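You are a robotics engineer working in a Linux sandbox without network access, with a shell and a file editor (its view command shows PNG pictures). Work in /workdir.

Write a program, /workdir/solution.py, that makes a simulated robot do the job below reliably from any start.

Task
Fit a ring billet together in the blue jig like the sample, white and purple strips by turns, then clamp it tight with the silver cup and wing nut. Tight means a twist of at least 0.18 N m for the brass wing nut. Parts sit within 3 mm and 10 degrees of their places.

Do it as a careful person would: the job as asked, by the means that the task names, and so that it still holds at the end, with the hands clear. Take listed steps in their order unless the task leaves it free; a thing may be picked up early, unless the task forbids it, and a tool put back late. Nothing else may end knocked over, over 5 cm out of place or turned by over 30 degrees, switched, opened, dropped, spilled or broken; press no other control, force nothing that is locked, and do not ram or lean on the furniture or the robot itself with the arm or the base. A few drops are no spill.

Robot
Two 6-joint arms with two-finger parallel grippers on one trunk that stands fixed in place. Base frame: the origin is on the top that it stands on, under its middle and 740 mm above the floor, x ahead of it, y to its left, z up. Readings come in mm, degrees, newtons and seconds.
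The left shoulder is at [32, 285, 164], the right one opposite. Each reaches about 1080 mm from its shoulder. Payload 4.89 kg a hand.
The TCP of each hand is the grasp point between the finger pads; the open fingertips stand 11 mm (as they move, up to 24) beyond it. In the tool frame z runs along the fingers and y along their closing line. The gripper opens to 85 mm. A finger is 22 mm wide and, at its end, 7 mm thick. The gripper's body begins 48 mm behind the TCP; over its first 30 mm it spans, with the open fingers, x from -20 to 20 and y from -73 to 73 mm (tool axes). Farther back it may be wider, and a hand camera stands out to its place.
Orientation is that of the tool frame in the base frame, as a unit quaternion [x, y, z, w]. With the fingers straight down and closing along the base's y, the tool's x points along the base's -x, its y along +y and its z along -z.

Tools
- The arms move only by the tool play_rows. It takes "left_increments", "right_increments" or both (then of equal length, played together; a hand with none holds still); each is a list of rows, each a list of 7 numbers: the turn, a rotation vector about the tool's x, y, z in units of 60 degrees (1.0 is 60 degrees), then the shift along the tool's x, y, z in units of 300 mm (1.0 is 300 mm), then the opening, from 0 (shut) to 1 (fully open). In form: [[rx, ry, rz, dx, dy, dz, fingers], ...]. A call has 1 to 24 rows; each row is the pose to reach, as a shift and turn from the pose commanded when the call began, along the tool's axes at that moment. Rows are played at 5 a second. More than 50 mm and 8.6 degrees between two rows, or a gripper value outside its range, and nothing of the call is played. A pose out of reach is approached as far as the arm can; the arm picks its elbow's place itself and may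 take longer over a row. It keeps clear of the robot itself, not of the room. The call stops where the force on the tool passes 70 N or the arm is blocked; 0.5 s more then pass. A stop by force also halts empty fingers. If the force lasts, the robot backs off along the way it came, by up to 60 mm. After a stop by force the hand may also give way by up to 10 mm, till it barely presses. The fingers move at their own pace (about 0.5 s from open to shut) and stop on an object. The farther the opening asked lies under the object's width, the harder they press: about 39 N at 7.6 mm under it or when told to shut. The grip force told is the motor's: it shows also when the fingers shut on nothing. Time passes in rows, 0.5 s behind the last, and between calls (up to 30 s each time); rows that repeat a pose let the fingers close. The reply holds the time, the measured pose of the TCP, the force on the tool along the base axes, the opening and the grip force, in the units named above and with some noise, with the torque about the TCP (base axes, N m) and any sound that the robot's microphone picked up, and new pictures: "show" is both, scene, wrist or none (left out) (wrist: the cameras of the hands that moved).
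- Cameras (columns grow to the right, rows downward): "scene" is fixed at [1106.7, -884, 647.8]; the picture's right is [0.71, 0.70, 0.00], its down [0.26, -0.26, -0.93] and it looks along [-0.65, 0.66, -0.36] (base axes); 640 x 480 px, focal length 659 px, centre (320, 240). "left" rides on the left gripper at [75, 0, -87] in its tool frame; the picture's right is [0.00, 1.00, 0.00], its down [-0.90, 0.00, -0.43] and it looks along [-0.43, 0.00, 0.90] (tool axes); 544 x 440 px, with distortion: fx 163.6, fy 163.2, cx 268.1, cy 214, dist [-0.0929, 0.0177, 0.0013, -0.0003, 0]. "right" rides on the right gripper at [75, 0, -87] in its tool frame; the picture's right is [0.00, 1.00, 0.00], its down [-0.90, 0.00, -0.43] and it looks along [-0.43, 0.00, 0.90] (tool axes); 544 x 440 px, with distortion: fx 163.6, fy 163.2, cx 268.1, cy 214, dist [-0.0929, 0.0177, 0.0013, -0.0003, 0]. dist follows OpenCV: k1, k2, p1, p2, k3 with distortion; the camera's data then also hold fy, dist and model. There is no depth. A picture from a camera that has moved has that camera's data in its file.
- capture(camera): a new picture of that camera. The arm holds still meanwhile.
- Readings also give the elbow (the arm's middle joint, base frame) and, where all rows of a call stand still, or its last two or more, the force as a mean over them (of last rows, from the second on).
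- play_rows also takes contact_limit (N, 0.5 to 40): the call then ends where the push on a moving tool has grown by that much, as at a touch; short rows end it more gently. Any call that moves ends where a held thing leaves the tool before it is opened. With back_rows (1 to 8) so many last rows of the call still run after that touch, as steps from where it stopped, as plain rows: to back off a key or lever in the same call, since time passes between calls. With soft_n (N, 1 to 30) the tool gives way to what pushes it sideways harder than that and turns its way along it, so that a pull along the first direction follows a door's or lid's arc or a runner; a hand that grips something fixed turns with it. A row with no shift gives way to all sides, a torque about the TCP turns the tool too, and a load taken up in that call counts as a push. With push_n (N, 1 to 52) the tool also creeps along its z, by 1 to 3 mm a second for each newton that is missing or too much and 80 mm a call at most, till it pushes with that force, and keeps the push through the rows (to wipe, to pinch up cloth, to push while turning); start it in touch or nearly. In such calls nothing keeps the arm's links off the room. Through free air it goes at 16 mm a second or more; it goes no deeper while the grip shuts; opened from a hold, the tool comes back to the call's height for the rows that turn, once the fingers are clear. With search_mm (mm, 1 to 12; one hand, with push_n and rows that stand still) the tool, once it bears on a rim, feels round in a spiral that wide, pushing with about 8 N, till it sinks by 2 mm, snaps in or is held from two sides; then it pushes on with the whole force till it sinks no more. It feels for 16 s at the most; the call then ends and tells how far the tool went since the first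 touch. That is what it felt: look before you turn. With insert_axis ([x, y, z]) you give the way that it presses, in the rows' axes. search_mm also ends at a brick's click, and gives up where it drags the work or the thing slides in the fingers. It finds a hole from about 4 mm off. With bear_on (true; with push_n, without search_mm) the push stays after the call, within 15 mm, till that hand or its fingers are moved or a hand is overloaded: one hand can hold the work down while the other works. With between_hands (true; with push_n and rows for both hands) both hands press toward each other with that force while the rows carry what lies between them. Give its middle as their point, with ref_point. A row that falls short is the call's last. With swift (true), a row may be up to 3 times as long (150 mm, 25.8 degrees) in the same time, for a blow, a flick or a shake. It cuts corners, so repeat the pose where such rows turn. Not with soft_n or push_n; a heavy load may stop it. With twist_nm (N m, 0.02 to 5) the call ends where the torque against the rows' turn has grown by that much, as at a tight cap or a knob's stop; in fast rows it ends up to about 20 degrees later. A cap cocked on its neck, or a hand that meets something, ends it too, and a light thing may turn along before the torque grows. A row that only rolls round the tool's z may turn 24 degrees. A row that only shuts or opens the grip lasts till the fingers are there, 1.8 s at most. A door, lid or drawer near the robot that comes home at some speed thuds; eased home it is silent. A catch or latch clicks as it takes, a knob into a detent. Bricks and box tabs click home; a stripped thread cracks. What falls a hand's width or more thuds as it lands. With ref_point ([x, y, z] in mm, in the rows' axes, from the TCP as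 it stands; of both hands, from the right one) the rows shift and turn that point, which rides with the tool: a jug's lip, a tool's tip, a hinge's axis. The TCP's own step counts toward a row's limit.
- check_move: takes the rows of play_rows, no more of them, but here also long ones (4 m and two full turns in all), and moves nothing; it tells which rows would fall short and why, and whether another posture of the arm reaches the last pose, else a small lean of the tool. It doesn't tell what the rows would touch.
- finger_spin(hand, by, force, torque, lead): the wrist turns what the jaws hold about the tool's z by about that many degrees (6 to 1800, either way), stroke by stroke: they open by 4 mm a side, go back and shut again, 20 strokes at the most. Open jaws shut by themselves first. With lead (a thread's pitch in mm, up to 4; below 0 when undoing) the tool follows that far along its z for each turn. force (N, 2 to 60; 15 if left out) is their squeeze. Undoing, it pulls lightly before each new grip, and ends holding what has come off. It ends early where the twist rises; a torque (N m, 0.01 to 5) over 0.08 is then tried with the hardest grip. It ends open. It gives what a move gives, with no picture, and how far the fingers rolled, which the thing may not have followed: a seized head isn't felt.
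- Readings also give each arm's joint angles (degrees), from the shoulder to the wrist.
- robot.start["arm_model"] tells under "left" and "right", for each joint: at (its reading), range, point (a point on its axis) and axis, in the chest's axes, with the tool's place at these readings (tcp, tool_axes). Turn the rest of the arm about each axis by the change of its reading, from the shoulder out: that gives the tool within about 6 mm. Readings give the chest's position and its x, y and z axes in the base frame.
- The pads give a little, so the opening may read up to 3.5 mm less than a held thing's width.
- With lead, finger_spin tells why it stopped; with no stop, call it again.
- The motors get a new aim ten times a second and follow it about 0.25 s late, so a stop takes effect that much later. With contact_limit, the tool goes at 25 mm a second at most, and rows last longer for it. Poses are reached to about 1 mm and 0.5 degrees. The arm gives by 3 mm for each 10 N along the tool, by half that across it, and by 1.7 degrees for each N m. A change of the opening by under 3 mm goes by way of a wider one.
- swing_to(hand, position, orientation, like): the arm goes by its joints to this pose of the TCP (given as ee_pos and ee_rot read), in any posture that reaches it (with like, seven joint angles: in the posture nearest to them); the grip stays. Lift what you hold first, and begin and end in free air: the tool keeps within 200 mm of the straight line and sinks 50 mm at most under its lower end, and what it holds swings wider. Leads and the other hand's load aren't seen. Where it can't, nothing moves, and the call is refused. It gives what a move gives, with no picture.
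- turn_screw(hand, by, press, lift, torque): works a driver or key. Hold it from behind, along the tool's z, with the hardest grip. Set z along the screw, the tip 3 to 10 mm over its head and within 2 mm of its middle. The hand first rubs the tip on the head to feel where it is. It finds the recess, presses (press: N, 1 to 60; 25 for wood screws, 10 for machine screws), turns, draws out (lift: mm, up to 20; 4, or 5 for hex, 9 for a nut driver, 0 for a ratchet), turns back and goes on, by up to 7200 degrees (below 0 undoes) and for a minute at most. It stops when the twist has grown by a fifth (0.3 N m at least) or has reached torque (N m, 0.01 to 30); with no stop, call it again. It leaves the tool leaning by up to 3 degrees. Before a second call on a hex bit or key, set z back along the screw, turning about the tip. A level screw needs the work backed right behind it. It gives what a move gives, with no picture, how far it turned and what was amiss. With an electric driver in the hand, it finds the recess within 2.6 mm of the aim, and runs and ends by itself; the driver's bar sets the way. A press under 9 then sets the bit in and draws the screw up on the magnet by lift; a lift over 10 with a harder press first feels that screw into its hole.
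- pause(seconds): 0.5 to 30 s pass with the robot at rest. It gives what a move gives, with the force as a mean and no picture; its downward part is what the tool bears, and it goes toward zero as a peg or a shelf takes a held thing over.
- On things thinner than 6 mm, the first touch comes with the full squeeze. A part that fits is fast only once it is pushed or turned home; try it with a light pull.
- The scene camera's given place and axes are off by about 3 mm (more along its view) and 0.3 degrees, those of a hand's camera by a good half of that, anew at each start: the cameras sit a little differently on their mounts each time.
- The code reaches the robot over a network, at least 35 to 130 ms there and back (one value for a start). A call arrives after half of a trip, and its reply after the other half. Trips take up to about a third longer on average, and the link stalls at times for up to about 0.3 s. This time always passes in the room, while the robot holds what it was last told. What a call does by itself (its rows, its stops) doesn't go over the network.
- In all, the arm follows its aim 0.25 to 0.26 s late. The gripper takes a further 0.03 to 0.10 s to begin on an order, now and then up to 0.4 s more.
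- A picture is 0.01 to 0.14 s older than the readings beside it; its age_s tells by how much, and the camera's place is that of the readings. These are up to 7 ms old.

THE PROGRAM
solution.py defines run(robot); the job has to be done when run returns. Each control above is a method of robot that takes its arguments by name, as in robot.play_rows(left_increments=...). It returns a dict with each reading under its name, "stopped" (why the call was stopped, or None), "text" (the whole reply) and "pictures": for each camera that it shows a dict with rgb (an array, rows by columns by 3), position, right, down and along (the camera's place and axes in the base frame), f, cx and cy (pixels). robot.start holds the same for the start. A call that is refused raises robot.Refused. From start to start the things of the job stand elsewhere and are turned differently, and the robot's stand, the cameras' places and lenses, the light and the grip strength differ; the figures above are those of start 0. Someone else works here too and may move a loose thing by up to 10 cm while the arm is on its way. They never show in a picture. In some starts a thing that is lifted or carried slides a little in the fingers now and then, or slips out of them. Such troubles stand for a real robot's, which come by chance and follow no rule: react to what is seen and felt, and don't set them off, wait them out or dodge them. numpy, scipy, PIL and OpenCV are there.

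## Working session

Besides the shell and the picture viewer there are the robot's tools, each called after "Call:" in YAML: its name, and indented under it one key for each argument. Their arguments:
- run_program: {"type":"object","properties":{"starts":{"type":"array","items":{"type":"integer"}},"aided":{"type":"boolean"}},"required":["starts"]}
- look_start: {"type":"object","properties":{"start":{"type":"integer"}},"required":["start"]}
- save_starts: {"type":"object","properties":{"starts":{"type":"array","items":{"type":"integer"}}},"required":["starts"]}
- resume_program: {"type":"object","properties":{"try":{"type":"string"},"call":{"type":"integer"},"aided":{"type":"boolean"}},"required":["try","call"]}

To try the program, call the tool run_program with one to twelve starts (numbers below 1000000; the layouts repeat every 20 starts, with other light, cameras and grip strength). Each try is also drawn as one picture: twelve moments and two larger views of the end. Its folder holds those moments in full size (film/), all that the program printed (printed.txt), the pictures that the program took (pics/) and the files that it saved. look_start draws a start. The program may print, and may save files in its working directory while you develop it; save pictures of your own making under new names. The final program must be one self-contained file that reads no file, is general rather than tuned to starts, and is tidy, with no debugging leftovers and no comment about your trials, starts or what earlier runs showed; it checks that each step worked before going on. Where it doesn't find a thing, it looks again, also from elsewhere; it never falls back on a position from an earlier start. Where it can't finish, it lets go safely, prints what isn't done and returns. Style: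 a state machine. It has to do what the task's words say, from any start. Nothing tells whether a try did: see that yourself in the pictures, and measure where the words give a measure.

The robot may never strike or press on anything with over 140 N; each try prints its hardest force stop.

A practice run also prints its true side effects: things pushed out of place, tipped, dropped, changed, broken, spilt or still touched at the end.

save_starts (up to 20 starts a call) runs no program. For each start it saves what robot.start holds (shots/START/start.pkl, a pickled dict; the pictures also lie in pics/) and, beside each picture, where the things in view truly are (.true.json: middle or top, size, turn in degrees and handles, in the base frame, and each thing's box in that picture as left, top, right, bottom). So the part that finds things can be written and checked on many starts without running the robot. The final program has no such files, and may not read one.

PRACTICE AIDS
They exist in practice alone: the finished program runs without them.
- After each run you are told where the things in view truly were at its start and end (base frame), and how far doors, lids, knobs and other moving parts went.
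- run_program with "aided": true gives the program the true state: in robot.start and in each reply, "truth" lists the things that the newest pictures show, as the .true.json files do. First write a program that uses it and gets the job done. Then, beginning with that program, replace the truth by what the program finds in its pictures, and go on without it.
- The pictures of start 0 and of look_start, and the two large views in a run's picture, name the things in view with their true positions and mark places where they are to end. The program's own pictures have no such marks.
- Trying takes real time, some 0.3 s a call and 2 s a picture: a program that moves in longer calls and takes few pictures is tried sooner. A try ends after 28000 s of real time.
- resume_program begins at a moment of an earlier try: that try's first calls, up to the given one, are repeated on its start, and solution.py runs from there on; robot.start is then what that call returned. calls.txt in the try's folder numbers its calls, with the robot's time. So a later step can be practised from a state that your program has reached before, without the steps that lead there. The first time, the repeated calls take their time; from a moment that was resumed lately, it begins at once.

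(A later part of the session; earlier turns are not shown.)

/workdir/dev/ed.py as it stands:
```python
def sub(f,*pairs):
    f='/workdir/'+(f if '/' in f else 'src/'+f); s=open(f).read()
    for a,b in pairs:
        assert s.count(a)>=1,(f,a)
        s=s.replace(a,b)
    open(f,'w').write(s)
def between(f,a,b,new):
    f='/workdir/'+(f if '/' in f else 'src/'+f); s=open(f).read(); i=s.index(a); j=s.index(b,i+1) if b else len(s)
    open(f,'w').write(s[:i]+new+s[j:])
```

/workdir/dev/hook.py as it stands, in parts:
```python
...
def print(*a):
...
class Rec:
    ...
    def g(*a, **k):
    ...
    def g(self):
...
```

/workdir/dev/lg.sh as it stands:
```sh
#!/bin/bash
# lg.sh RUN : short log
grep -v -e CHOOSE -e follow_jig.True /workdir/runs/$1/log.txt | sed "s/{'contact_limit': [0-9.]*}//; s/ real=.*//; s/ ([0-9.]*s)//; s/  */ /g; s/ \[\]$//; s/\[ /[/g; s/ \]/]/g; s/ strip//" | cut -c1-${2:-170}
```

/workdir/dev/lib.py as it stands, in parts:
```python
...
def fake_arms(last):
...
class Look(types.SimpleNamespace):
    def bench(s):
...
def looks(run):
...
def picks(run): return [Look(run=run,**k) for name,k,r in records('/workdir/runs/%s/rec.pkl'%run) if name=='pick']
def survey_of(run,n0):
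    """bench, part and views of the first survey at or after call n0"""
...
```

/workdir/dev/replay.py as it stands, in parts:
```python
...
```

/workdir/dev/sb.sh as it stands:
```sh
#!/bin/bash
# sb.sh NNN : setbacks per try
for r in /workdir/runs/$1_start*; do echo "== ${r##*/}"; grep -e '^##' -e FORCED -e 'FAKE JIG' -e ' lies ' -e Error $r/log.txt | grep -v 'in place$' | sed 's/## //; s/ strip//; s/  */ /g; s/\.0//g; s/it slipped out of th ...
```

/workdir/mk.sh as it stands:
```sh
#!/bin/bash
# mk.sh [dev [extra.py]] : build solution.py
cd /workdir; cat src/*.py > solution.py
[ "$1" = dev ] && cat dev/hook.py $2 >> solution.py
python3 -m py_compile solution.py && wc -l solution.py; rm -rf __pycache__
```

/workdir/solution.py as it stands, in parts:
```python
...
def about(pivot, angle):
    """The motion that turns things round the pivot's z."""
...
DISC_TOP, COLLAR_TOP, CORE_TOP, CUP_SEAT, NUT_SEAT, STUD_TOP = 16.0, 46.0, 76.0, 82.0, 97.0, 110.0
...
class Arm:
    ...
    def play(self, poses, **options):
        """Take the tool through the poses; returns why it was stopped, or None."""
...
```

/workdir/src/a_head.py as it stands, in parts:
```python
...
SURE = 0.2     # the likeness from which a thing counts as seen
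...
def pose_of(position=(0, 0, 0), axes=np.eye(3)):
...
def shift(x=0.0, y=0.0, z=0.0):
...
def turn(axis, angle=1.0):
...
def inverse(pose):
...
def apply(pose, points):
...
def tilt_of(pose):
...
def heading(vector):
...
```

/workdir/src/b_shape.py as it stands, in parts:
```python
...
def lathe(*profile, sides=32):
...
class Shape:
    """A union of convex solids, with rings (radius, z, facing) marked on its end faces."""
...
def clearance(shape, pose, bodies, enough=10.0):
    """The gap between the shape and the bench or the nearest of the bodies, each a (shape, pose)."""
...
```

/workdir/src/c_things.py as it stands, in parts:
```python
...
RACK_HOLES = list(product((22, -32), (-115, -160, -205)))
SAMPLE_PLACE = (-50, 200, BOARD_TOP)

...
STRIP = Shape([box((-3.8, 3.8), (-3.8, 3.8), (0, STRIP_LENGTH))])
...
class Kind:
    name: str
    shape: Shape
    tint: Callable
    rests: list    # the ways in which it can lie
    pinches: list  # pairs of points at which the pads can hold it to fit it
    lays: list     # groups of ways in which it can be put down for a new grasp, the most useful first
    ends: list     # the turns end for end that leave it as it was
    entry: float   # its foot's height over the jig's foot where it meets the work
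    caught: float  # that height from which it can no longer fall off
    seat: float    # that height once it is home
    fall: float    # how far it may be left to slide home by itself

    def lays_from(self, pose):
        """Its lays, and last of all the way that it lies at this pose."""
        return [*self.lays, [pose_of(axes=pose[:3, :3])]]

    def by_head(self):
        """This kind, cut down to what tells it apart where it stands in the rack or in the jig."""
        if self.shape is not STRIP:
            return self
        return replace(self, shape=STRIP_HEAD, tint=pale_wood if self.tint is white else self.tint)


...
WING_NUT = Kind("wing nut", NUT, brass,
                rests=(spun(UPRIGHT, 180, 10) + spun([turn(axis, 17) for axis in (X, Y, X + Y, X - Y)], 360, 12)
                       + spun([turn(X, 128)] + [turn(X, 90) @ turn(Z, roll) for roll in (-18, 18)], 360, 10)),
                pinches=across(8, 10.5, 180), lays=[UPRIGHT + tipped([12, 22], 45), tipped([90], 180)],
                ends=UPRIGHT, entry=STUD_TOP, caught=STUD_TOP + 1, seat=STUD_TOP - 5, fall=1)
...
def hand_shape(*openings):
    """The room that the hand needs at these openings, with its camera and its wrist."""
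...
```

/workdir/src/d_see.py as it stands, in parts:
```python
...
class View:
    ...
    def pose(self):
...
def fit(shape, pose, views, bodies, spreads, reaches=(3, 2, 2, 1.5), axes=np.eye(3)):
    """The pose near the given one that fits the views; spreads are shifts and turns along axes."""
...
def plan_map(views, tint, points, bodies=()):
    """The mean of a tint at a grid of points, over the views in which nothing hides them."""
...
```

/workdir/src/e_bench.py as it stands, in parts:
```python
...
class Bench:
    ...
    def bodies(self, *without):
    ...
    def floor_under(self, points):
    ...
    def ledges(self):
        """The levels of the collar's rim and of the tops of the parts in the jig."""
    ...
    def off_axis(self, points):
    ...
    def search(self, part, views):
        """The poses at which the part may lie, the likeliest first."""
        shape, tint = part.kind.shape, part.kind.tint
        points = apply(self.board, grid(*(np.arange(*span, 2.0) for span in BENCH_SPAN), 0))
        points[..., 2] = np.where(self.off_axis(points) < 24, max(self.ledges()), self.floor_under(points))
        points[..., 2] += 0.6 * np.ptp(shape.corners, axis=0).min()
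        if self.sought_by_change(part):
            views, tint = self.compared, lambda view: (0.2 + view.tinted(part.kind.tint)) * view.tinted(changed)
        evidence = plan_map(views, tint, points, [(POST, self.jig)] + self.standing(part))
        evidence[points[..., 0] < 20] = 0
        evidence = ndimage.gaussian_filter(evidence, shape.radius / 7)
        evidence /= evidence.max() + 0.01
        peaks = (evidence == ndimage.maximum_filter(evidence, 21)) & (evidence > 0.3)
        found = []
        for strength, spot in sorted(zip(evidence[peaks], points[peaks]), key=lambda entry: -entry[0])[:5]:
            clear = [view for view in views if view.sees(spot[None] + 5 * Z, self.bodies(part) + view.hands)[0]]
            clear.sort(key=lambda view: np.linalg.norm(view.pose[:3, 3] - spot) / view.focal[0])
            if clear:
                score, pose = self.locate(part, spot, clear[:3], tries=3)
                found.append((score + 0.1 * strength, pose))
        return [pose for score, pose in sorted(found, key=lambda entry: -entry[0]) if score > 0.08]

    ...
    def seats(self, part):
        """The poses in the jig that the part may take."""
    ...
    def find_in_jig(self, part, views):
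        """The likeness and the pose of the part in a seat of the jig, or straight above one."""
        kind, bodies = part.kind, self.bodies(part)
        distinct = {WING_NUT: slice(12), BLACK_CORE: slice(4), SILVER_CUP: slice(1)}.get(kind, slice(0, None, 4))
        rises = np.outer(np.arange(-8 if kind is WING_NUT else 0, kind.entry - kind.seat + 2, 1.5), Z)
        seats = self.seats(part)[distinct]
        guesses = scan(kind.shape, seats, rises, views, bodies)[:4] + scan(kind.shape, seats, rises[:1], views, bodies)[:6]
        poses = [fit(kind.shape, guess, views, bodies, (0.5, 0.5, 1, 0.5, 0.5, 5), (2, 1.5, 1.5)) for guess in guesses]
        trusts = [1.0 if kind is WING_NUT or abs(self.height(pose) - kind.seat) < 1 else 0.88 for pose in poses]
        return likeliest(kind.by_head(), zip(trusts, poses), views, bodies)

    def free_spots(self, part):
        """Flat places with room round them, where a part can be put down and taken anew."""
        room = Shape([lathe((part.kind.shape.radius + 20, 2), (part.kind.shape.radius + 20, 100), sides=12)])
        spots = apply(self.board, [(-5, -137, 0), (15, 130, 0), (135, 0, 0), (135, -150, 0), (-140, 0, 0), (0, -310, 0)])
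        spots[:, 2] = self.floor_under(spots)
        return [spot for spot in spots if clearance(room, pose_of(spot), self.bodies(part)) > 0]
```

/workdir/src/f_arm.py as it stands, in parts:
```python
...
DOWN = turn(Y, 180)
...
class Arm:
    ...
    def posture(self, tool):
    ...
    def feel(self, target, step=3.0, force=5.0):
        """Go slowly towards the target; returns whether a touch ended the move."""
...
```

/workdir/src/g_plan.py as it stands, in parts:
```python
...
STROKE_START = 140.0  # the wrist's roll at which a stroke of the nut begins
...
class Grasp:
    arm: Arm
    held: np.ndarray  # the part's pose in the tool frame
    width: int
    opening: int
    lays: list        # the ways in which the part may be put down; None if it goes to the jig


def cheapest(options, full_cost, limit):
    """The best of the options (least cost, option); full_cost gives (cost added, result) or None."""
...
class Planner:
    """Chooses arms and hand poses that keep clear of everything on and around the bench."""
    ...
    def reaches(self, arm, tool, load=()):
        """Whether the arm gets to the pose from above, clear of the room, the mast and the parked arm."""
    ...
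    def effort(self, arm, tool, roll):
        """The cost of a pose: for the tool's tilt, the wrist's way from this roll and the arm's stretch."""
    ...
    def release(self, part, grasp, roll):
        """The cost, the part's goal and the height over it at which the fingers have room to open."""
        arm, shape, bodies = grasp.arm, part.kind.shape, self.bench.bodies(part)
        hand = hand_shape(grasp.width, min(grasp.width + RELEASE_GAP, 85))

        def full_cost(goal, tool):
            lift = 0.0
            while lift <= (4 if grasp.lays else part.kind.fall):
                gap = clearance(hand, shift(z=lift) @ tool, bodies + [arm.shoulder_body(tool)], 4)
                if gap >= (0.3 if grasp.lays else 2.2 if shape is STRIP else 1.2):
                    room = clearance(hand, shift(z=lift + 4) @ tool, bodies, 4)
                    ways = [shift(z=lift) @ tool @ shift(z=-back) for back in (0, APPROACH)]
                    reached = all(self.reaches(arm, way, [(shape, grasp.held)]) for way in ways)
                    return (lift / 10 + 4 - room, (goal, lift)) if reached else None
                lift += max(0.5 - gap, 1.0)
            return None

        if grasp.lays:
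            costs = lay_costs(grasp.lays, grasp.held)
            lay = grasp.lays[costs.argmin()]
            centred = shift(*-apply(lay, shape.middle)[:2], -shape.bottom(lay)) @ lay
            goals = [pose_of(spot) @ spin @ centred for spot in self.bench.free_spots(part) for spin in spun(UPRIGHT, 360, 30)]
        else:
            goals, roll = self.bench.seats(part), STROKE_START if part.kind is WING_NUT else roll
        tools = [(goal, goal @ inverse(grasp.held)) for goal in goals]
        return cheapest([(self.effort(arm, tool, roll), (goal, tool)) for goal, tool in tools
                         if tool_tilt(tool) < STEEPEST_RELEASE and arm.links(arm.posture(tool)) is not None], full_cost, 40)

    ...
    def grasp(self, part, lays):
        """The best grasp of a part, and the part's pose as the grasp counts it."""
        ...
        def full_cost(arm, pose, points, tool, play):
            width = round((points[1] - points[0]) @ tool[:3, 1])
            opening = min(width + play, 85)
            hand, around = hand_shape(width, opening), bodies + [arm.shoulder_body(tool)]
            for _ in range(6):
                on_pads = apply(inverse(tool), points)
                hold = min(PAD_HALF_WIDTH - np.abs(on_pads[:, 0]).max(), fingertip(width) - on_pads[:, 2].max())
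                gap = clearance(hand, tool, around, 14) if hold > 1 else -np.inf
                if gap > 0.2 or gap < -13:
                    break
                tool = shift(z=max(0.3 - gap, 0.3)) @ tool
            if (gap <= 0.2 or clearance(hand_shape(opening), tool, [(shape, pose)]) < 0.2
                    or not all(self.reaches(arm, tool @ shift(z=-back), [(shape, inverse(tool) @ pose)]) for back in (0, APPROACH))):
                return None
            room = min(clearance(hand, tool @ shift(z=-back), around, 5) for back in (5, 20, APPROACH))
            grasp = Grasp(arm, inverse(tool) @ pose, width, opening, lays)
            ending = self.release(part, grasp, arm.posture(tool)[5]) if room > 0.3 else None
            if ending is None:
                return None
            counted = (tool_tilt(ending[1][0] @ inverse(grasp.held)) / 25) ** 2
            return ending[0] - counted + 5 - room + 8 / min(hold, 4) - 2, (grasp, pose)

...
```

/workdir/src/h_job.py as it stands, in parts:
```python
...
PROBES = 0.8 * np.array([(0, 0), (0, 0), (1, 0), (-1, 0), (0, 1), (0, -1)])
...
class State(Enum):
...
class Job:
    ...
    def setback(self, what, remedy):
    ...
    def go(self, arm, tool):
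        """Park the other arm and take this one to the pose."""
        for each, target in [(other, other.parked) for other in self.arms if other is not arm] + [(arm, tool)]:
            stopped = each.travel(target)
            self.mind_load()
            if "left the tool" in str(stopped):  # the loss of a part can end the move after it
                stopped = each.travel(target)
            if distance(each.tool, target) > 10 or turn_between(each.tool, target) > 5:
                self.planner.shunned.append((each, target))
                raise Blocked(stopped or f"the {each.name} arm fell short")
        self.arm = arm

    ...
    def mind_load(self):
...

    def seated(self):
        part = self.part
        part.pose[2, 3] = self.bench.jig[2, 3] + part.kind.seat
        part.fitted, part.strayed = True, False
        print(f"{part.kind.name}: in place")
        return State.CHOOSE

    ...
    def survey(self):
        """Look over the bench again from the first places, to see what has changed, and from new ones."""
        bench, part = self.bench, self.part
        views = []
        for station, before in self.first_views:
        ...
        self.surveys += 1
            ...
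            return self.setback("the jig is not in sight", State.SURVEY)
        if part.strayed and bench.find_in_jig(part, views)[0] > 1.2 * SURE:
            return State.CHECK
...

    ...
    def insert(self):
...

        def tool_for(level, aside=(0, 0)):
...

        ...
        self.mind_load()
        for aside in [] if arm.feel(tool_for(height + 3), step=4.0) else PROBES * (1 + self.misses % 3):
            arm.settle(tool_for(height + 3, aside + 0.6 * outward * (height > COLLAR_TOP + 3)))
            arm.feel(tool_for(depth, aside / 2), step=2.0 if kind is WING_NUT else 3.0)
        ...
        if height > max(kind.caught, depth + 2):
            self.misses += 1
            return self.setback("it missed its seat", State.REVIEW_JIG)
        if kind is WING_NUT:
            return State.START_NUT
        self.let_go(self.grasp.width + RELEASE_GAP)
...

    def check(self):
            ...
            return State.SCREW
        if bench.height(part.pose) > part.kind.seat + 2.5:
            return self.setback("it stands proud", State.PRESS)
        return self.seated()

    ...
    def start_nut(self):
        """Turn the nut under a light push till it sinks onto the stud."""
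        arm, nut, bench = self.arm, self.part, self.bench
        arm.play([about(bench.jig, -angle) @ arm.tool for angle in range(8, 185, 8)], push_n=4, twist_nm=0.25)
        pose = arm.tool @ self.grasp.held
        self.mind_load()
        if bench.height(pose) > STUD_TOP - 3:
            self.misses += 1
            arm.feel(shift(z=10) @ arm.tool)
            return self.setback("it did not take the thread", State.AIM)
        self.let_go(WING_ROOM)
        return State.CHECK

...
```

```bash
cd /workdir/dev; ./sb.sh 017; ./lg.sh 017_start118 150 | grep -n -e '^##' -e FORCED -e '^[A-Z]' | cut -c1-70 | awk '{printf "%s; ", $0} END {print ""}' | cut -c1-4000
```

```text
== 017_start103
FD;lies [([282, 110, 55], 0, -105)];core: slipped;FD;lies [([249, 6, 55], 22, 90)];white: slipped;FD;lies [];purple: slipped;FD;lies [([419, 142, 8], 0, 129)];cup: slipped;cup: not found;Not done: a wing nut is not in place; the wing nut is not tight;
== 017_start108
FD;lies [([332, 60, 55], 180, 14), ([197, 60, -168], 0, 90)];core: slipped;FD;lies [];purple: slipped;FD;lies [];purple: slipped;purple: the grasp missed;FD;lies [([369, 144, 13], 90, -2)];purple: slipped;cup: slipped;Not done: a wing nut is not in place; the wing nut is not tight;
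== 017_start110
FD;lies [([232, -40, 55], 0, -44)];core: slipped;FD;lies [];white: slipped;FD;lies [([351, -144, 4], 90, 29)];purple: slipped;FD;lies [([242, -242, 35], 90, 69)];purple: slipped;wing nut: put down for a better grasp;Not done: a wing nut is not in place; the wing nut is not tight;
== 017_start114
FD;lies [([208, -224, 18], 90, -179)];core: slipped;FD;lies [];purple: slipped;FD;lies [([427, 27, 4], 90, -87)];purple: slipped;purple: put down for a better grasp;FD;lies [([364, 60, 62], 180, 43)];purple: slipped;wing nut: put down for a better grasp;Not done: a wing nut is not in place; the wing nut is not tight;
== 017_start116
FD;lies [([303, -228, 56], 33, 90)];white: slipped;white: it missed its seat;FD;lies [];white: slipped;FD;lies [];purple: slipped;FD;lies [([362, 85, 17], 0, -116)];cup: slipped;11 wing nut: put down for a better grasp;Not done: a wing nut is not in place; the wing nut is not tight;
== 017_start118
FD;lies [([261, 44, 27], 91, -110)];core: slipped;FD;lies [([345, -20, 91], 11, 76)];purple: slipped;purple: not found;6 purple: it missed its seat;purple: slipped;2 purple: the fingers met something on the way to it;Not done: a purple is not in place; a cup is not in place; a wing nut ;
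1:DUE {8: 0, 6: 1, 7: 0, 0: 0}; 2:CALIBRATE core c0 t=0; 16:FIND core c24 t=36; 18:PICK core c29 t=63; 21:AIM core c37 t=77; 23: FORCED DROP at [335.4 -3.5 201.1]; 25:## core: it slipped out of the fingers; 26:SURVEY core c39 t=80; 30:FIND core c62 t=114; 32:PICK core c67 t=130; 35:AIM core c75 t=145; 37:INSERT core c78 t=149; 39:CHECK core c88 t=166; 41:## core: in place; 42:PICK white c93 t=171; 44:AIM white c99 t=182; 46:INSERT white c102 t=184; 47:CHECK white c114 t=202; 50:## white: in place; 51:PICK purple c119 t=205; 53:AIM purple c125 t=216; 55:INSERT purple c128 t=218; 56:CHECK purple c138 t=234; 59:## purple: in place; 60:PICK white c143 t=237; 62:AIM white c149 t=250; 64:INSERT white c154 t=257; 65:CHECK white c167 t=274; 68:## white: in place; 69:PICK purple c172 t=279; 71:AIM purple c179 t=292; 73:INSERT purple c184 t=299; 74:CHECK purple c197 t=317; 77:## purple: in place; 78:PICK white c202 t=324; 80:AIM white c208 t=336; 82:INSERT white c211 t=338; 83:CHECK white c222 t=354; 86:## white: in place; 87:PICK purple c227 t=359; 89:AIM purple c233 t=370; 91:INSERT purple c236 t=372; 92: FORCED DROP at [343.7 -26.3 208.3]; 94:## purple: it slipped out of the fingers; 95:SURVEY purple c238 t=375; 103:FIND purple c261 t=409; 105:## purple: not found; 106:SURVEY purple c266 t=445; 113:FIND purple c294 t=495; 115:PICK purple c299 t=528; 118:AIM purple c307 t=552; 120:INSERT purple c310 t=554; 127:## purple: it missed its seat; 128:REVIEW_JIG purple c336 t=585; 130:AIM purple c343 t=598; 132:INSERT purple c347 t=605; 139:## purple: it missed its seat; 140:REVIEW_JIG purple c373 t=636; 142:AIM purple c380 t=649; 144:INSERT purple c384 t=657; 146:## purple: it missed its seat; 147:REVIEW_JIG purple c386 t=660; 149:AIM purple c394 t=676; 151:INSERT purple c400 t=685; 158:##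 purple: it missed its seat; 159:REVIEW_JIG purple c423 t=714; 161:AIM purple c430 t=729; 163:INSERT purple c436 t=738; 165:## purple: it missed its seat; 166:REVIEW_JIG purple c438 t=742; 168:AIM purple c445 t=757; 170:INSERT purple c451 t=765; 172:## purple: it missed its seat; 173:REVIEW_JIG purple c453 t=769; 175:## purple: it slipped out of the fingers; 176:SURVEY purple c454 t=772; 183:FIND purple c478 t=806; 185:PICK purple c483 t=842; 189:## purple: the fingers met something on the way to it; 190:SURVEY purple c492 t=868; 195:FIND purple c521 t=912; 197:PICK purple c526 t=943; 201:## purple: the fingers met something on the way to it; 202:WITHDRAW purple c534 t=961; 203:## Not done: a purple is not in place; a cup is not in place; a wi; 
```

```bash
cd /workdir/dev && ./lg.sh 017_start118 150 | sed -n '95,146p' | grep -v '^ c3[1-7]' ; ./lg.sh 017_start116 170 | grep -A16 'cup: in place'
```

```text
SURVEY purple c238 t=375
 find_in_jig 0.10 h=16.0 [344.3 -22. 62.] tilt 0.0 yaw -102.0 | err [6.3 -24. 0.] tilt 0 yaw 46.0
 read_rack
 locate purple 0.00 [221. 39.6 3.8] tilt 90.0 yaw 175.7 | err [-117. 37.6 -58.2] tilt 0 yaw 46.0
 locate purple 0.00 [377.7 -143.1 34.8] tilt 90.0 yaw -0.0 | err [32.7 -123.1 -56.2] tilt 11 yaw 76.0
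 locate purple 0.00 [375.9 -114.5 46.] tilt 72.0 yaw -1.6 | err [30.9 -94.5 -45.] tilt 11 yaw 76.0
 locate purple 0.00 [276.6 -141.6 34.8] tilt 90.0 yaw 176.0 | err [-68.4 -121.6 -56.2] tilt 11 yaw 76.0
 locate purple 0.00 [310.1 -135.5 65.5] tilt 28.0 yaw 142.0 | err [-34.9 -115.5 -25.5] tilt 11 yaw 76.0
FIND purple c261 t=409
 locate purple 0.03 [242.1 53.2 45.9] tilt 13.0 yaw 157.1 | err [-95.9 51.2 -16.1] tilt 0 yaw 46.0
## purple: not found
SURVEY purple c266 t=445
 find_in_jig 0.10 h=15.9 [344.5 -22.5 61.9] tilt 0.1 yaw -101.0 | err [6.5 -24.5 -0.1] tilt 0 yaw 46.0
 read_rack
 locate purple 0.06 [93.1 166.2 3.8] tilt 90.0 yaw 50.6 | err [-244.9 164.2 -58.2] tilt 0 yaw 46.0
 locate purple 0.21 [345.1 -13.5 122.6] tilt 11.2 yaw 176.0 | err [0.1 6.5 31.6] tilt 11 yaw 76.0
 locate purple 0.00 [293.6 216.9 46.] tilt 0.0 yaw 0.9 | err [-44.4 214.9 -16.] tilt 0 yaw 46.0
 locate purple 0.00 [496.5 -67. 3.8] tilt 90.0 yaw 4.6 | err [134.5 -63. -58.2] tilt 0 yaw 106.0
FIND purple c294 t=495
 locate purple 0.34 [345.1 -21.2 91.4] tilt 11.6 yaw 147.3 | err [0.1 -1.2 0.4] tilt 11 yaw 76.0
PICK purple c299 t=528
 grasp right jig=True w=8/24 at [0. 8. 79.4] pitch 0 posture [42.6 517.9 207.5 9.3 -6.9 13.7]
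 locate_near 0.45 d=0.9 [345.9 -21.8 91.4] tilt 11.6 yaw 145.7 | err [0.9 -1.8 0.4] tilt 11 yaw 76.0
AIM purple c307 t=552
 locate_held 0.28 d=[3.7 0. -0.8] [-0. 0.6 0.2] [343.6 -25.7 177.7] tilt 0.7 yaw 165.9 | err [-0.4 -0.7 0.7] tilt 2 yaw 75.0
INSERT purple c310 t=554
## purple: it missed its seat
REVIEW_JIG purple c336 t=585
 follow_billet [347.9 -7.8 55.] tilt 0.0 yaw 14.9 | err [-0.1 1.2 -38.] tilt 0 yaw -106.0
AIM purple c343 t=598
 locate_held 0.31 d=[0.3 0. 0.1] [-0. 0.2 0.1] [343.8 -21.8 176.3] tilt 0.3 yaw 164.9 | err [-0.2 0.2 2.3] tilt 1 yaw 75.0
INSERT purple c347 t=605
## purple: it missed its seat
REVIEW_JIG purple c373 t=636
 follow_billet [348.3 -7.8 55.] tilt 0.0 yaw 37.4 | err [0.3 0.2 -37.] tilt 0 yaw -108.0
AIM purple c380 t=649
 locate_held 0.30 d=[0. 0. 0.] [-0. 0. 0.] [350.9 -21.7 176.5] tilt 0.4 yaw -172.6 | err [-0.1 0.3 1.5] tilt 1 yaw 98.0
INSERT purple c384 t=657
 c386 r [351.0, -27.4, 200.8] F [0.4, -0.5, 0.8] Tz 0.01 w 7.6 STOP
## purple: it missed its seat
## cup: in place
FIND wing nut c441 t=703
 locate wing nut 0.37 [294.7 193. 19.] tilt 0.0 yaw 111.7 | err [-0.3 0. 0.] tilt 0 yaw 112.0
PICK wing nut c446 t=710
 grasp none
 grasp left jig=False w=41/57 at [-0. 0. 31.9] pitch 0 posture [-20. 298.2 118.9 -0. 0. 41.7]
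 locate_near 0.33 d=0.3 [295. 192.9 19.] tilt 0.0 yaw 112.0 | err [0. -0.1 0.] tilt 0 yaw 112.0
PUT_DOWN wing nut c454 t=724
## wing nut: put down for a better grasp
FIND wing nut c459 t=734
 locate wing nut 0.39 [142.4 -39.9 10.] tilt 0.0 yaw 60.0 | err [-0.6 0.1 0.] tilt 0 yaw 60.0
PICK wing nut c464 t=738
 grasp none
 grasp left jig=False w=41/57 at [-0. -0. 32.3] pitch 0 posture [-63.3 447.9 110.3 -0. 0. 33.3]
 locate_near 0.34 d=0.4 [142.6 -40.2 10.] tilt 0.0 yaw 59.7 | err [-0.4 -0.2 0.] tilt 0 yaw 60.0
PUT_DOWN wing nut c473 t=752
 c476 l [141.6, -39.2, 31.6] F [0.9, -0.2, 0.4] Tz 0.01 w 40.3 STOP
```

```bash
cd /workdir/dev && cat t24.py | head -20; cat > t31.py <<'E'
from lib import *
P=[p for p in picks('017_start116') if p.part==8][1]
B=P.bench(); arms=fake_arms(P.last); pl=Planner(B,arms); nut=B.nut
print(B.jig[:3,3],[(p.pose[:3,3].round(1),round(tilt_of(p.pose),1)) for p in B.parts])
for arm in arms:
    held=shift(z=26.8)@DOWN
    print(arm.name,pl.release(nut,Grasp(arm,held,16,32,None),0) is not None)
    tool=B.seats(nut)[0]@inverse(held); print(arm.posture(tool),pl.reaches(arm,tool),clearance(hand_shape(16,23),tool,B.bodies(nut),4))
    tool=nut.pose@inverse(held); print(' pick',arm.posture(tool),pl.reaches(arm,tool),pl.reaches(arm,tool@turn(Z,180)),[clearance(hand_shape(16,32),tool@turn(Z,a),B.bodies(nut),4) for a in (0,180)])
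print(B.free_spots(nut))
E
python3 t31.py
```

```text
from lib import *
for run,idx in (('015_start72',-1),('015_start72',-11),('013_start56',-3),('013_start60',-2)):
    l=picks(run)[idx]; B=l.bench(); part=B.parts[l.part]; P=Planner(B,fake_arms(l.last)); t=time.time()
    r=next(filter(None,(P.grasp(part,x) for x in (None,*part.kind.lays_from(part.pose)))),None); g=r[0]; e=P.release(part,g,0)
    print(part.kind.name,'%s jig=%d w=%d at %s tooltilt %.0f -> goal tilt %.0f lift %.0f tool %.0f'%(g.arm.name,g.lays is None,g.width,inverse(g.held)[:3,3],tool_tilt(r[1]@inverse(g.held)),tilt_of(e[1][0]),e[1][1],tool_tilt(e[1][0]@inverse(g.held))),round(time.time()-t))
[269.08 -68.82   9.  ] [(array([269.4, -68.8,  25. ]), 0.0), (array([260.5, -79.8,  25. ]), 0.2), (array([278.8, -57.4,  25. ]), 0.1), (array([264.1, -55.3,  25. ]), 0.0), (array([274.6, -82. ,  25. ]), 0.1), (array([283.7, -71.2,  25. ]), 0.2), (array([255.2, -66.5,  25. ]), 0.1), (array([269.6, -69. ,  91. ]), 0.2), (array([142.4, -39.9,   0. ]), 0.0)]
left True
[-52.36 514.75 218.8    0.     0.    52.36] True 3.8999999999999915
 pick [-63.31 447.89 104.8   -0.     0.   123.34] True True [np.float64(-5.599999999559444), np.float64(-5.599999999559444)]
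right True
[ 40.24 386.46 218.8   -0.     0.   -40.24] True 3.8999999999999915
 pick [ 57.78 365.47 104.8    0.    -0.     2.26] True False [np.float64(-5.599999999559444), np.float64(-5.599999999559444)]
[array([ 277.23, -177.02,   31.  ]), array([297.13,  89.99,   9.  ]), array([417.18, -39.97,   0.  ]), array([ 417.24, -189.97,    0.  ]), array([142.18, -40.07,   0.  ]), array([ 282.3 , -350.02,    0.  ])]
```

```bash
cd /workdir/dev && ./lg.sh 017_start108 150 | grep -B16 -A8 'grasp missed' | cut -c1-140; echo; ./lg.sh 017_start116 170 | grep -B16 -A12 'missed its seat' | cut -c1-150
```

```text
CHECK purple c239 t=390
 follow_billet [331.7 60.4 55.] tilt 0.0 yaw 12.9 | err [-0.3 0.4 0.] tilt 180 yaw 12.0
 find_in_jig 0.24 h=16.1 [345.7 63.4 62.1] tilt 0.1 yaw 12.8 | err [-0.3 0.4 0.1] tilt 0 yaw 105.0
## purple: in place
PICK white c244 t=394
 grasp right jig=True w=8/24 at [-0. 5. 79.4] pitch 0 posture [34.3 380.5 166.4 -0. 0. -125.1]
AIM white c251 t=407
 locate_held 0.40 d=[0.4 0. 0.] [0. 0.2 -0.1] [336.4 72.7 177.1] tilt 0.0 yaw -17.4 | err [-0.6 -0.3 0.1] tilt 0 yaw 73.0
INSERT white c254 t=409
 c267 r [336.4, 79.1, 131.8] F [0.4, -0.4, 0.0] Tz -0.01 w 7.6 STOP
CHECK white c274 t=434
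 follow_billet [331.7 60.6 55.] tilt 0.0 yaw 13.3 | err [-0.3 -0.4 0.] tilt 180 yaw 14.0
 find_in_jig 0.40 h=16.3 [335.5 74.3 62.3] tilt 0.1 yaw 69.3 | err [-0.5 0.3 0.3] tilt 0 yaw 74.0
## white: in place
PICK purple c279 t=438
 grasp right jig=True w=8/24 at [0. -5. 79.4] pitch 0 posture [31.9 452.6 165.5 1.4 2.8 -116.6]
## purple: the grasp missed
SURVEY purple c286 t=450
 read_rack
 locate purple 0.50 [426.8 -40.4 11.4] tilt 78.0 yaw -126.8 | err [-0.2 -0.4 0.4] tilt 100 yaw 0.0
FIND purple c315 t=491
 locate purple 0.45 [426.7 -39.9 11.4] tilt 78.0 yaw -125.2 | err [-0.3 0.1 0.4] tilt 100 yaw 0.0
PICK purple c320 t=512
 grasp right jig=True w=8/24 at [-0. 17.4 67.] pitch 60 posture [42.2 505.2 100.8 -4. -17.6 103.2]
 locate_near 0.47 d=1.4 [426.7 -39.7 11.4] tilt 78.0 yaw -127.6 | err [-0.3 0.3 0.4] tilt 100 yaw 0.0

 lies [([303.0, -228.0, 56.0], 33, 90.0)]
## white: it slipped out of the fingers
SURVEY white c81 t=140
 find_in_jig 0.04 h=16.0 [273.7 -82.4 62.] tilt 0.2 yaw -68.6 | err [23.7 72.6 16.] tilt 0 yaw 90.0
 read_rack ['p', 'w', 'p', 'w', 'p']
 locate white 0.30 [297.1 -219.5 61.] tilt 42.0 yaw -165.7 | err [-5.9 8.5 5.] tilt 33 yaw 90.0
 locate white 0.00 [396.6 -91.5 19.6] tilt 64.0 yaw 66.8 | err [146.6 63.5 -26.4] tilt 0 yaw 90.0
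FIND white c105 t=175
 locate white 0.46 [303.1 -221.2 65.2] tilt 33.1 yaw -178.0 | err [0.1 6.8 9.2] tilt 33 yaw 90.0
PICK white c110 t=201
 grasp right jig=True w=8/24 at [0. 5. 79.4] pitch 0 posture [36.6 407.3 142.1 21.9 -25.4 51.]
 locate_near 0.55 d=0.2 [303.3 -221.3 65.2] tilt 33.1 yaw -178.0 | err [0.3 6.7 9.2] tilt 33 yaw 90.0
AIM white c118 t=222
 locate_held 0.47 d=[-0.3 -0. 0.] [0. -0.2 -0.1] [273.1 -83.3 179.7] tilt 0.3 yaw -162.4 | err [0.1 -0.3 12.7] tilt 1 yaw 108.0
INSERT white c121 t=225
 c126 r [274.6, -85.8, 175.3] F [-0.9, -0.5, 1.0] Tz 0.0 w 7.8 STOP
## white: it missed its seat
REVIEW_JIG white c126 t=232
 follow_billet [269.2 -68.5 55.] tilt 0.0 yaw 47.1 | err [0.2 0.5 -0.] tilt 0 yaw -133.0
AIM white c133 t=242
 locate_held 0.41 d=[-0.1 0. 0.] [-0. -0.2 -0.2] [257.9 -78.7 176.8] tilt 0.3 yaw 137.2 | err [-0.1 0.3 11.8] tilt 1 yaw 47.0
INSERT white c137 t=249
 c146 r [256.1, -82.0, 115.3] F [0.7, 0.2, 1.2] Tz 0.0 w 7.8 STOP
 c149 r [257.3, -81.8, 115.6] F [-0.3, 0.2, 0.5] Tz -0.01 w 7.8 STOP
 c153 r [256.9, -82.1, 115.3] F [0.2, 1.5, 1.2] Tz -0.01 w 7.8 STOP
 c158 r [254.8, -82.4, 115.3] F [-0.5, -0.6, 1.4] Tz 0.0 w 7.8 STOP
 c162 r [256.1, -80.4, 115.4] F [-0.8, -0.6, 1.6] Tz 0.03 w 7.8 STOP
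 c166 r [256.5, -83.5, 115.4] F [-0.3, 0.5, 0.5] Tz 0.03 w 7.8 STOP
CHECK white c168 t=287
```

```bash
cd /workdir/dev && cat > /tmp/e.py <<'E'
from ed import *
sub('e_bench.py',
('''        points[..., 2] = np.where(self.off_axis(points) < 24, max(self.ledges()), self.floor_under(points))
''','''        on_top = self.off_axis(points) < 24
        points[..., 2] = np.where(on_top, max(self.ledges()), self.floor_under(points))
'''),
('''        evidence[points[..., 0] < 20] = 0
''','''        evidence[on_top] = plan_map(views, tint, points[on_top])
        evidence[points[..., 0] < 20] = 0
'''),
('''        evidence /= evidence.max() + 0.01
''','''        evidence /= evidence[self.off_axis(points) > 35].max() + 0.01
'''),
('found.append((score + 0.1 * strength, pose))','found.append((score + 0.1 * min(strength, 1), pose))'),
('''in a seat of the jig, or straight above one."""''','''in a seat of the jig, or hung up above one."""'''),
('''        poses = [fit(kind.shape, guess, views, bodies, (0.5, 0.5, 1, 0.5, 0.5, 5), (2, 1.5, 1.5)) for guess in guesses]
''','''        poses = [fit(kind.shape, guess, views, bodies, (0.5, 0.5, 1, 0.5, 0.5, 5), (2, 1.5, 1.5)) for guess in guesses]
        poses += [fit(STRIP, self.core.pose @ spin @ ON_COLLAR, views, bodies, (0.5, 0.5, 0.2, 1, 1, 1), (2, 1.5, 1.5))
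                  for spin in spun(UPRIGHT, 360, 60) if part in self.strips]
'''))
between('e_bench.py','    def free_spots(',None,'''    def free_spots(self, part):
        """Flat places where a part can be put down, each with whether a hand can turn freely over it."""
        radius, bodies = part.kind.shape.radius + 20, self.bodies(part)
        needed = Shape([lathe((radius, 2), (radius, 100), sides=12)])
        ample = Shape([lathe((radius, 2), (80, 70), (110, 100), (110, 160), sides=12)])
        spots = apply(self.board, np.c_[FREE_PLACES, np.zeros(len(FREE_PLACES))])
        spots[:, 2] = self.floor_under(spots)
        return [(spot, clearance(ample, pose_of(spot), bodies) > 0)
                for spot in spots if clearance(needed, pose_of(spot), bodies) > 0]


''')
sub('c_things.py',('''SAMPLE_PLACE = ''','''FREE_PLACES = ((-5, -137), (15, 130), (135, 0), (135, -150), (135, 150), (-140, 0), (0, -310))
SAMPLE_PLACE = '''),
('''
WING = ''','''ON_COLLAR = shift(19.6, 0, 29.8) @ turn(Y, -11)  # a strip that leans in a slot from the collar's rim, in the core's frame

WING = '''))
sub('g_plan.py',('''    held: np.ndarray  # the part's pose in the tool frame
''','''    held: np.ndarray    # the part's pose in the tool frame
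    origin: np.ndarray  # where the part lay
'''),('''    lays: list        #''','''    lays: list          #'''),
('''            goals = [pose_of(spot) @ spin @ centred for spot in self.bench.free_spots(part) for spin in spun(UPRIGHT, 360, 30)]
        else:
            goals, roll = self.bench.seats(part), STROKE_START if part.kind is WING_NUT else roll
        tools = [(goal, goal @ inverse(grasp.held)) for goal in goals]
        return cheapest([(self.effort(arm, tool, roll), (goal, tool)) for goal, tool in tools
''','''            goals = [(4 * (not roomy) + 4 * (np.linalg.norm((spot - grasp.origin)[:2]) < 30), pose_of(spot) @ spin @ centred)
                     for spot, roomy in self.bench.free_spots(part) for spin in spun(UPRIGHT, 360, 30)]
        else:
            goals = [(0, seat) for seat in self.bench.seats(part)]
            roll = STROKE_START if part.kind is WING_NUT else roll
        tools = [(cost, goal, goal @ inverse(grasp.held)) for cost, goal in goals]
        return cheapest([(cost + self.effort(arm, tool, roll), (goal, tool)) for cost, goal, tool in tools
'''),
('Grasp(arm, inverse(tool) @ pose, width','Grasp(arm, inverse(tool) @ pose, apply(pose, shape.middle), width'))
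sub('h_job.py',('''        for aside in [] if arm.feel(tool_for(height + 3), step=4.0) else PROBES * (1 + self.misses % 3):
''','''        if arm.feel(tool_for(height + 3), step=4.0):
            height = bench.height(arm.tool @ held)
        for aside in PROBES * (1 + self.misses % 3):
'''),
('''            self.misses += 1
            return self.setback("it missed its seat", State.REVIEW_JIG)
''','''            return self.missed("it missed its seat")
'''),
('''            self.misses += 1
            arm.feel(shift(z=10) @ arm.tool)
            return self.setback("it did not take the thread", State.AIM)
''','''            arm.feel(shift(z=10) @ arm.tool)
            return self.missed("it did not take the thread")
'''),
('''    def seated(self):''','''    def missed(self, what):
        """After a miss, look at the jig again; after every third, take a new grasp."""
        self.misses += 1
        return self.setback(what, State.REVIEW_JIG if self.misses % 3 else State.PUT_DOWN)

    def seated(self):'''),
('''        if bench.height(part.pose) > part.kind.seat + 2.5:
''','''        if tilt_of(part.pose) > 6:
            return self.setback("it stands on the collar's rim", State.PICK)
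        if bench.height(part.pose) > part.kind.seat + 2.5:
'''))
E
PYTHONPATH=. python3 /tmp/e.py; cat > t32.py <<'E'
from lib import *
for run,n in (('016_start95',None),('017_start118',238),('017_start118',266)):
    B,part,V=survey_of(run,n or looks(run)[45].n); s,p=B.find_in_jig(part,V); print(run,s,apply(p,STRIP.middle),tilt_of(p),heading(p[:,0]))
for P in [p for p in picks('017_start116') if p.part==8][:2]:
    B=P.bench(); pl=Planner(B,fake_arms(P.last)); part=B.nut; t=time.time()
    r=next(filter(None,(pl.grasp(part,x) for x in (None,*part.kind.lays_from(part.pose)))),None); g=r[0]; e=pl.release(part,g,0)
    part.pose=e[1][0]; print(g.arm.name,g.lays is None,e[1][0][:3,3],pl.grasp(part,None) is not None,time.time()-t)
print(B.free_spots(part))
E
python3 t32.py; python3 t24.py
```

```text
016_start95 0.2751192059908338 [312.03 105.77  91.15] 9.874081376124321 26.619951724681407
017_start118 0.22543360532185996 [344.92 -19.88  91.12] 10.489600995933372 -103.72659726897732
017_start118 0.23484168401691347 [344.98 -20.04  91.1 ] 10.305087464806114 -103.92766076875391
left False [417.12 110.03   0.  ] True 0.5009839534759521
left False [417.12 110.03   0.  ] True 0.42311573028564453
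[(array([ 277.23, -177.02,   31.  ]), np.False_), (array([297.13,  89.99,   9.  ]), np.False_), (array([417.18, -39.97,   0.  ]), np.True_), (array([ 417.24, -189.97,    0.  ]), np.True_), (array([417.12, 110.03,   0.  ]), np.True_), (array([142.18, -40.07,   0.  ]), np.False_), (array([ 282.3 , -350.02,    0.  ]), np.True_)]
purple strip left jig=0 w=8 at [ 0.   21.47 45.19] tooltilt 30 -> goal tilt 0 lift 0 tool 60 5
purple strip left jig=0 w=8 at [ 0.   21.47 45.19] tooltilt 30 -> goal tilt 0 lift 0 tool 60 5
wing nut left jig=0 w=16 at [-3.66 -2.11 26.76] tooltilt 15 -> goal tilt 0 lift 0 tool 15 0
wing nut left jig=0 w=16 at [-3.66 -2.11 26.76] tooltilt 15 -> goal tilt 0 lift 0 tool 15 0
```

```bash
cd /workdir/dev && python3 - <<'E'
from ed import *
sub('h_job.py',('> 1.2 * SURE:','> SURE:'))
import re,glob,numpy as np
for f in sorted(glob.glob('../runs/01[2357]_*/log.txt')):
    st=''
    for l in open(f):
        if l.startswith('AIM'): st=l[4:].split(' t=')[0]
        if l.startswith('    grasp'): g=l.split('pitch')[-1].split()[0]
        m=re.search(r'locate_held (\S+) d=\[(.*?)\] \[(.*?)\].*?tilt (\S+).*err \[(.*?)\] tilt (\S+)',l)
        if m:
            d,r,e=[np.array(m.group(i).split(),float) for i in (2,3,5)]
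            tt=float(m.group(6)); tt=min(tt,180-tt)
            if abs(d).max()>2.5 or abs(r).max()>3 or 2.2<abs(e).max()<30 or float(m.group(1))<.17 or abs(tt-float(m.group(4)))>2: print(f[8:20],st,'pitch',g,m.group(1),d,r,'tilt',m.group(4),tt,'err',e)
E
```

```text
013_start43/ wing nut c269 pitch 0 0.24 [-0.  0. -0.] [ 0.  0. -0.] tilt 0.3 3.0 err [-0.3  0.6  0. ]
015_start70/ white strip c381 pitch 75 0.39 [ -2.3   0.1 -27.6] [ -0.  -22.2  -0.1] tilt 22.3 22.0 err [ 0.4 -0.3  0.5]
015_start73/ purple strip c331 pitch 30 0.48 [-3.4  0.   1.3] [ 0.  -2.6  0. ] tilt 2.4 2.0 err [ 0.3  0.  -0. ]
017_start103 white strip c176 pitch 0 0.44 [-0.1  0.2  0. ] [-0.1 -0.1  0.1] tilt 0.1 0.0 err [-0.5  0.1 12.6]
017_start116 white strip c118 pitch 0 0.47 [-0.3 -0.   0. ] [ 0.  -0.2 -0.1] tilt 0.3 1.0 err [ 0.1 -0.3 12.7]
017_start116 white strip c133 pitch 0 0.41 [-0.1  0.   0. ] [-0.  -0.2 -0.2] tilt 0.3 1.0 err [-0.1  0.3 11.8]
017_start118 purple strip c307 pitch 0 0.28 [ 3.7  0.  -0.8] [-0.   0.6  0.2] tilt 0.7 2.0 err [-0.4 -0.7  0.7]
017_start118 purple strip c343 pitch 0 0.31 [0.3 0.  0.1] [-0.   0.2  0.1] tilt 0.3 1.0 err [-0.2  0.2  2.3]
017_start118 purple strip c394 pitch 0 0.34 [ 0.  -0.   0.1] [0.  0.  0.1] tilt 0.2 1.0 err [ 0.3 -0.2  2.5]
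017_start118 purple strip c430 pitch 0 0.36 [-0.2 -0.1  0. ] [ 0.  -0.1 -0. ] tilt 0.4 0.0 err [-0.3  0.2  2.5]
017_start118 purple strip c445 pitch 0 0.34 [-0.2 -0.1  0. ] [ 0.  -0.1  0. ] tilt 0.4 0.0 err [0.1 0.  4.1]
```

```bash
cd /workdir/dev && python3 - <<'E'
from ed import *
sub('h_job.py',('''        arm, nut, bench = self.arm, self.part, self.bench
        arm.play([about(bench.jig, -angle)''','''        arm, bench = self.arm, self.bench
        arm.play([about(bench.jig, -angle)'''),
('''till it sinks onto the stud."""''','''till it sinks onto the stud or holds against a light pull."""'''),
('''        pose = arm.tool @ self.grasp.held
        self.mind_load()
        if bench.height(pose) > STUD_TOP - 3:
            arm.feel(shift(z=10) @ arm.tool)
''','''        self.mind_load()
        sunk = bench.height(arm.tool @ self.grasp.held) < STUD_TOP - 3
        if not sunk and not arm.feel(shift(z=10) @ arm.tool, step=1.0, force=8.0):
'''))
E
cd ..; ./mk.sh; python3 - <<'E'
import ast,re,collections
s=open('solution.py').read(); t=ast.parse(s)
cnt=collections.Counter(re.findall(r'\w+',s))
names=set()
for n in ast.walk(t):
    if isinstance(n,(ast.FunctionDef,ast.ClassDef)): names.add(n.name)
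    if isinstance(n,ast.Name) and isinstance(n.ctx,ast.Store): names.add(n.id)
    if isinstance(n,ast.Attribute) and isinstance(n.ctx,ast.Store): names.add(n.attr)
    if isinstance(n,ast.alias): names.add(n.asname or n.name)
print('once',[n for n in names if cnt[n]==1])
for f in ast.walk(t):
    if isinstance(f,ast.FunctionDef):
        st={n.id for n in ast.walk(f) if isinstance(n,ast.Name) and isinstance(n.ctx,ast.Store)}|{a.arg for a in f.args.args}
        ld={n.id for n in ast.walk(f) if isinstance(n,ast.Name) and isinstance(n.ctx,ast.Load)}
        u=st-ld-{'_','self'}
        if u: print(f.name,u)
E
awk 'length>120 {print FILENAME":"FNR": "length}' src/*.py | tr '\n' ' '
```

```text
1760 solution.py
once ['survey', 'screw', 'start_nut', 'inspect', 'tighten', 'press', 'choose', 'withdraw', 'insert', 'review_jig', 'pick', 'check', 'find', 'aim']
src/c_things.py:18: 122 src/c_things.py:139: 122 src/d_see.py:261: 124 src/d_see.py:325: 121 src/d_see.py:373: 123 src/e_bench.py:20: 121 src/e_bench.py:98: 130 src/e_bench.py:132: 121 src/e_bench.py:160: 123 src/g_plan.py:76: 123 src/g_plan.py:90: 124 src/g_plan.py:105: 126 src/g_plan.py:144: 125 src/g_plan.py:151: 124 src/g_plan.py:190: 133 src/h_job.py:108: 125 src/h_job.py:234: 125 
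```

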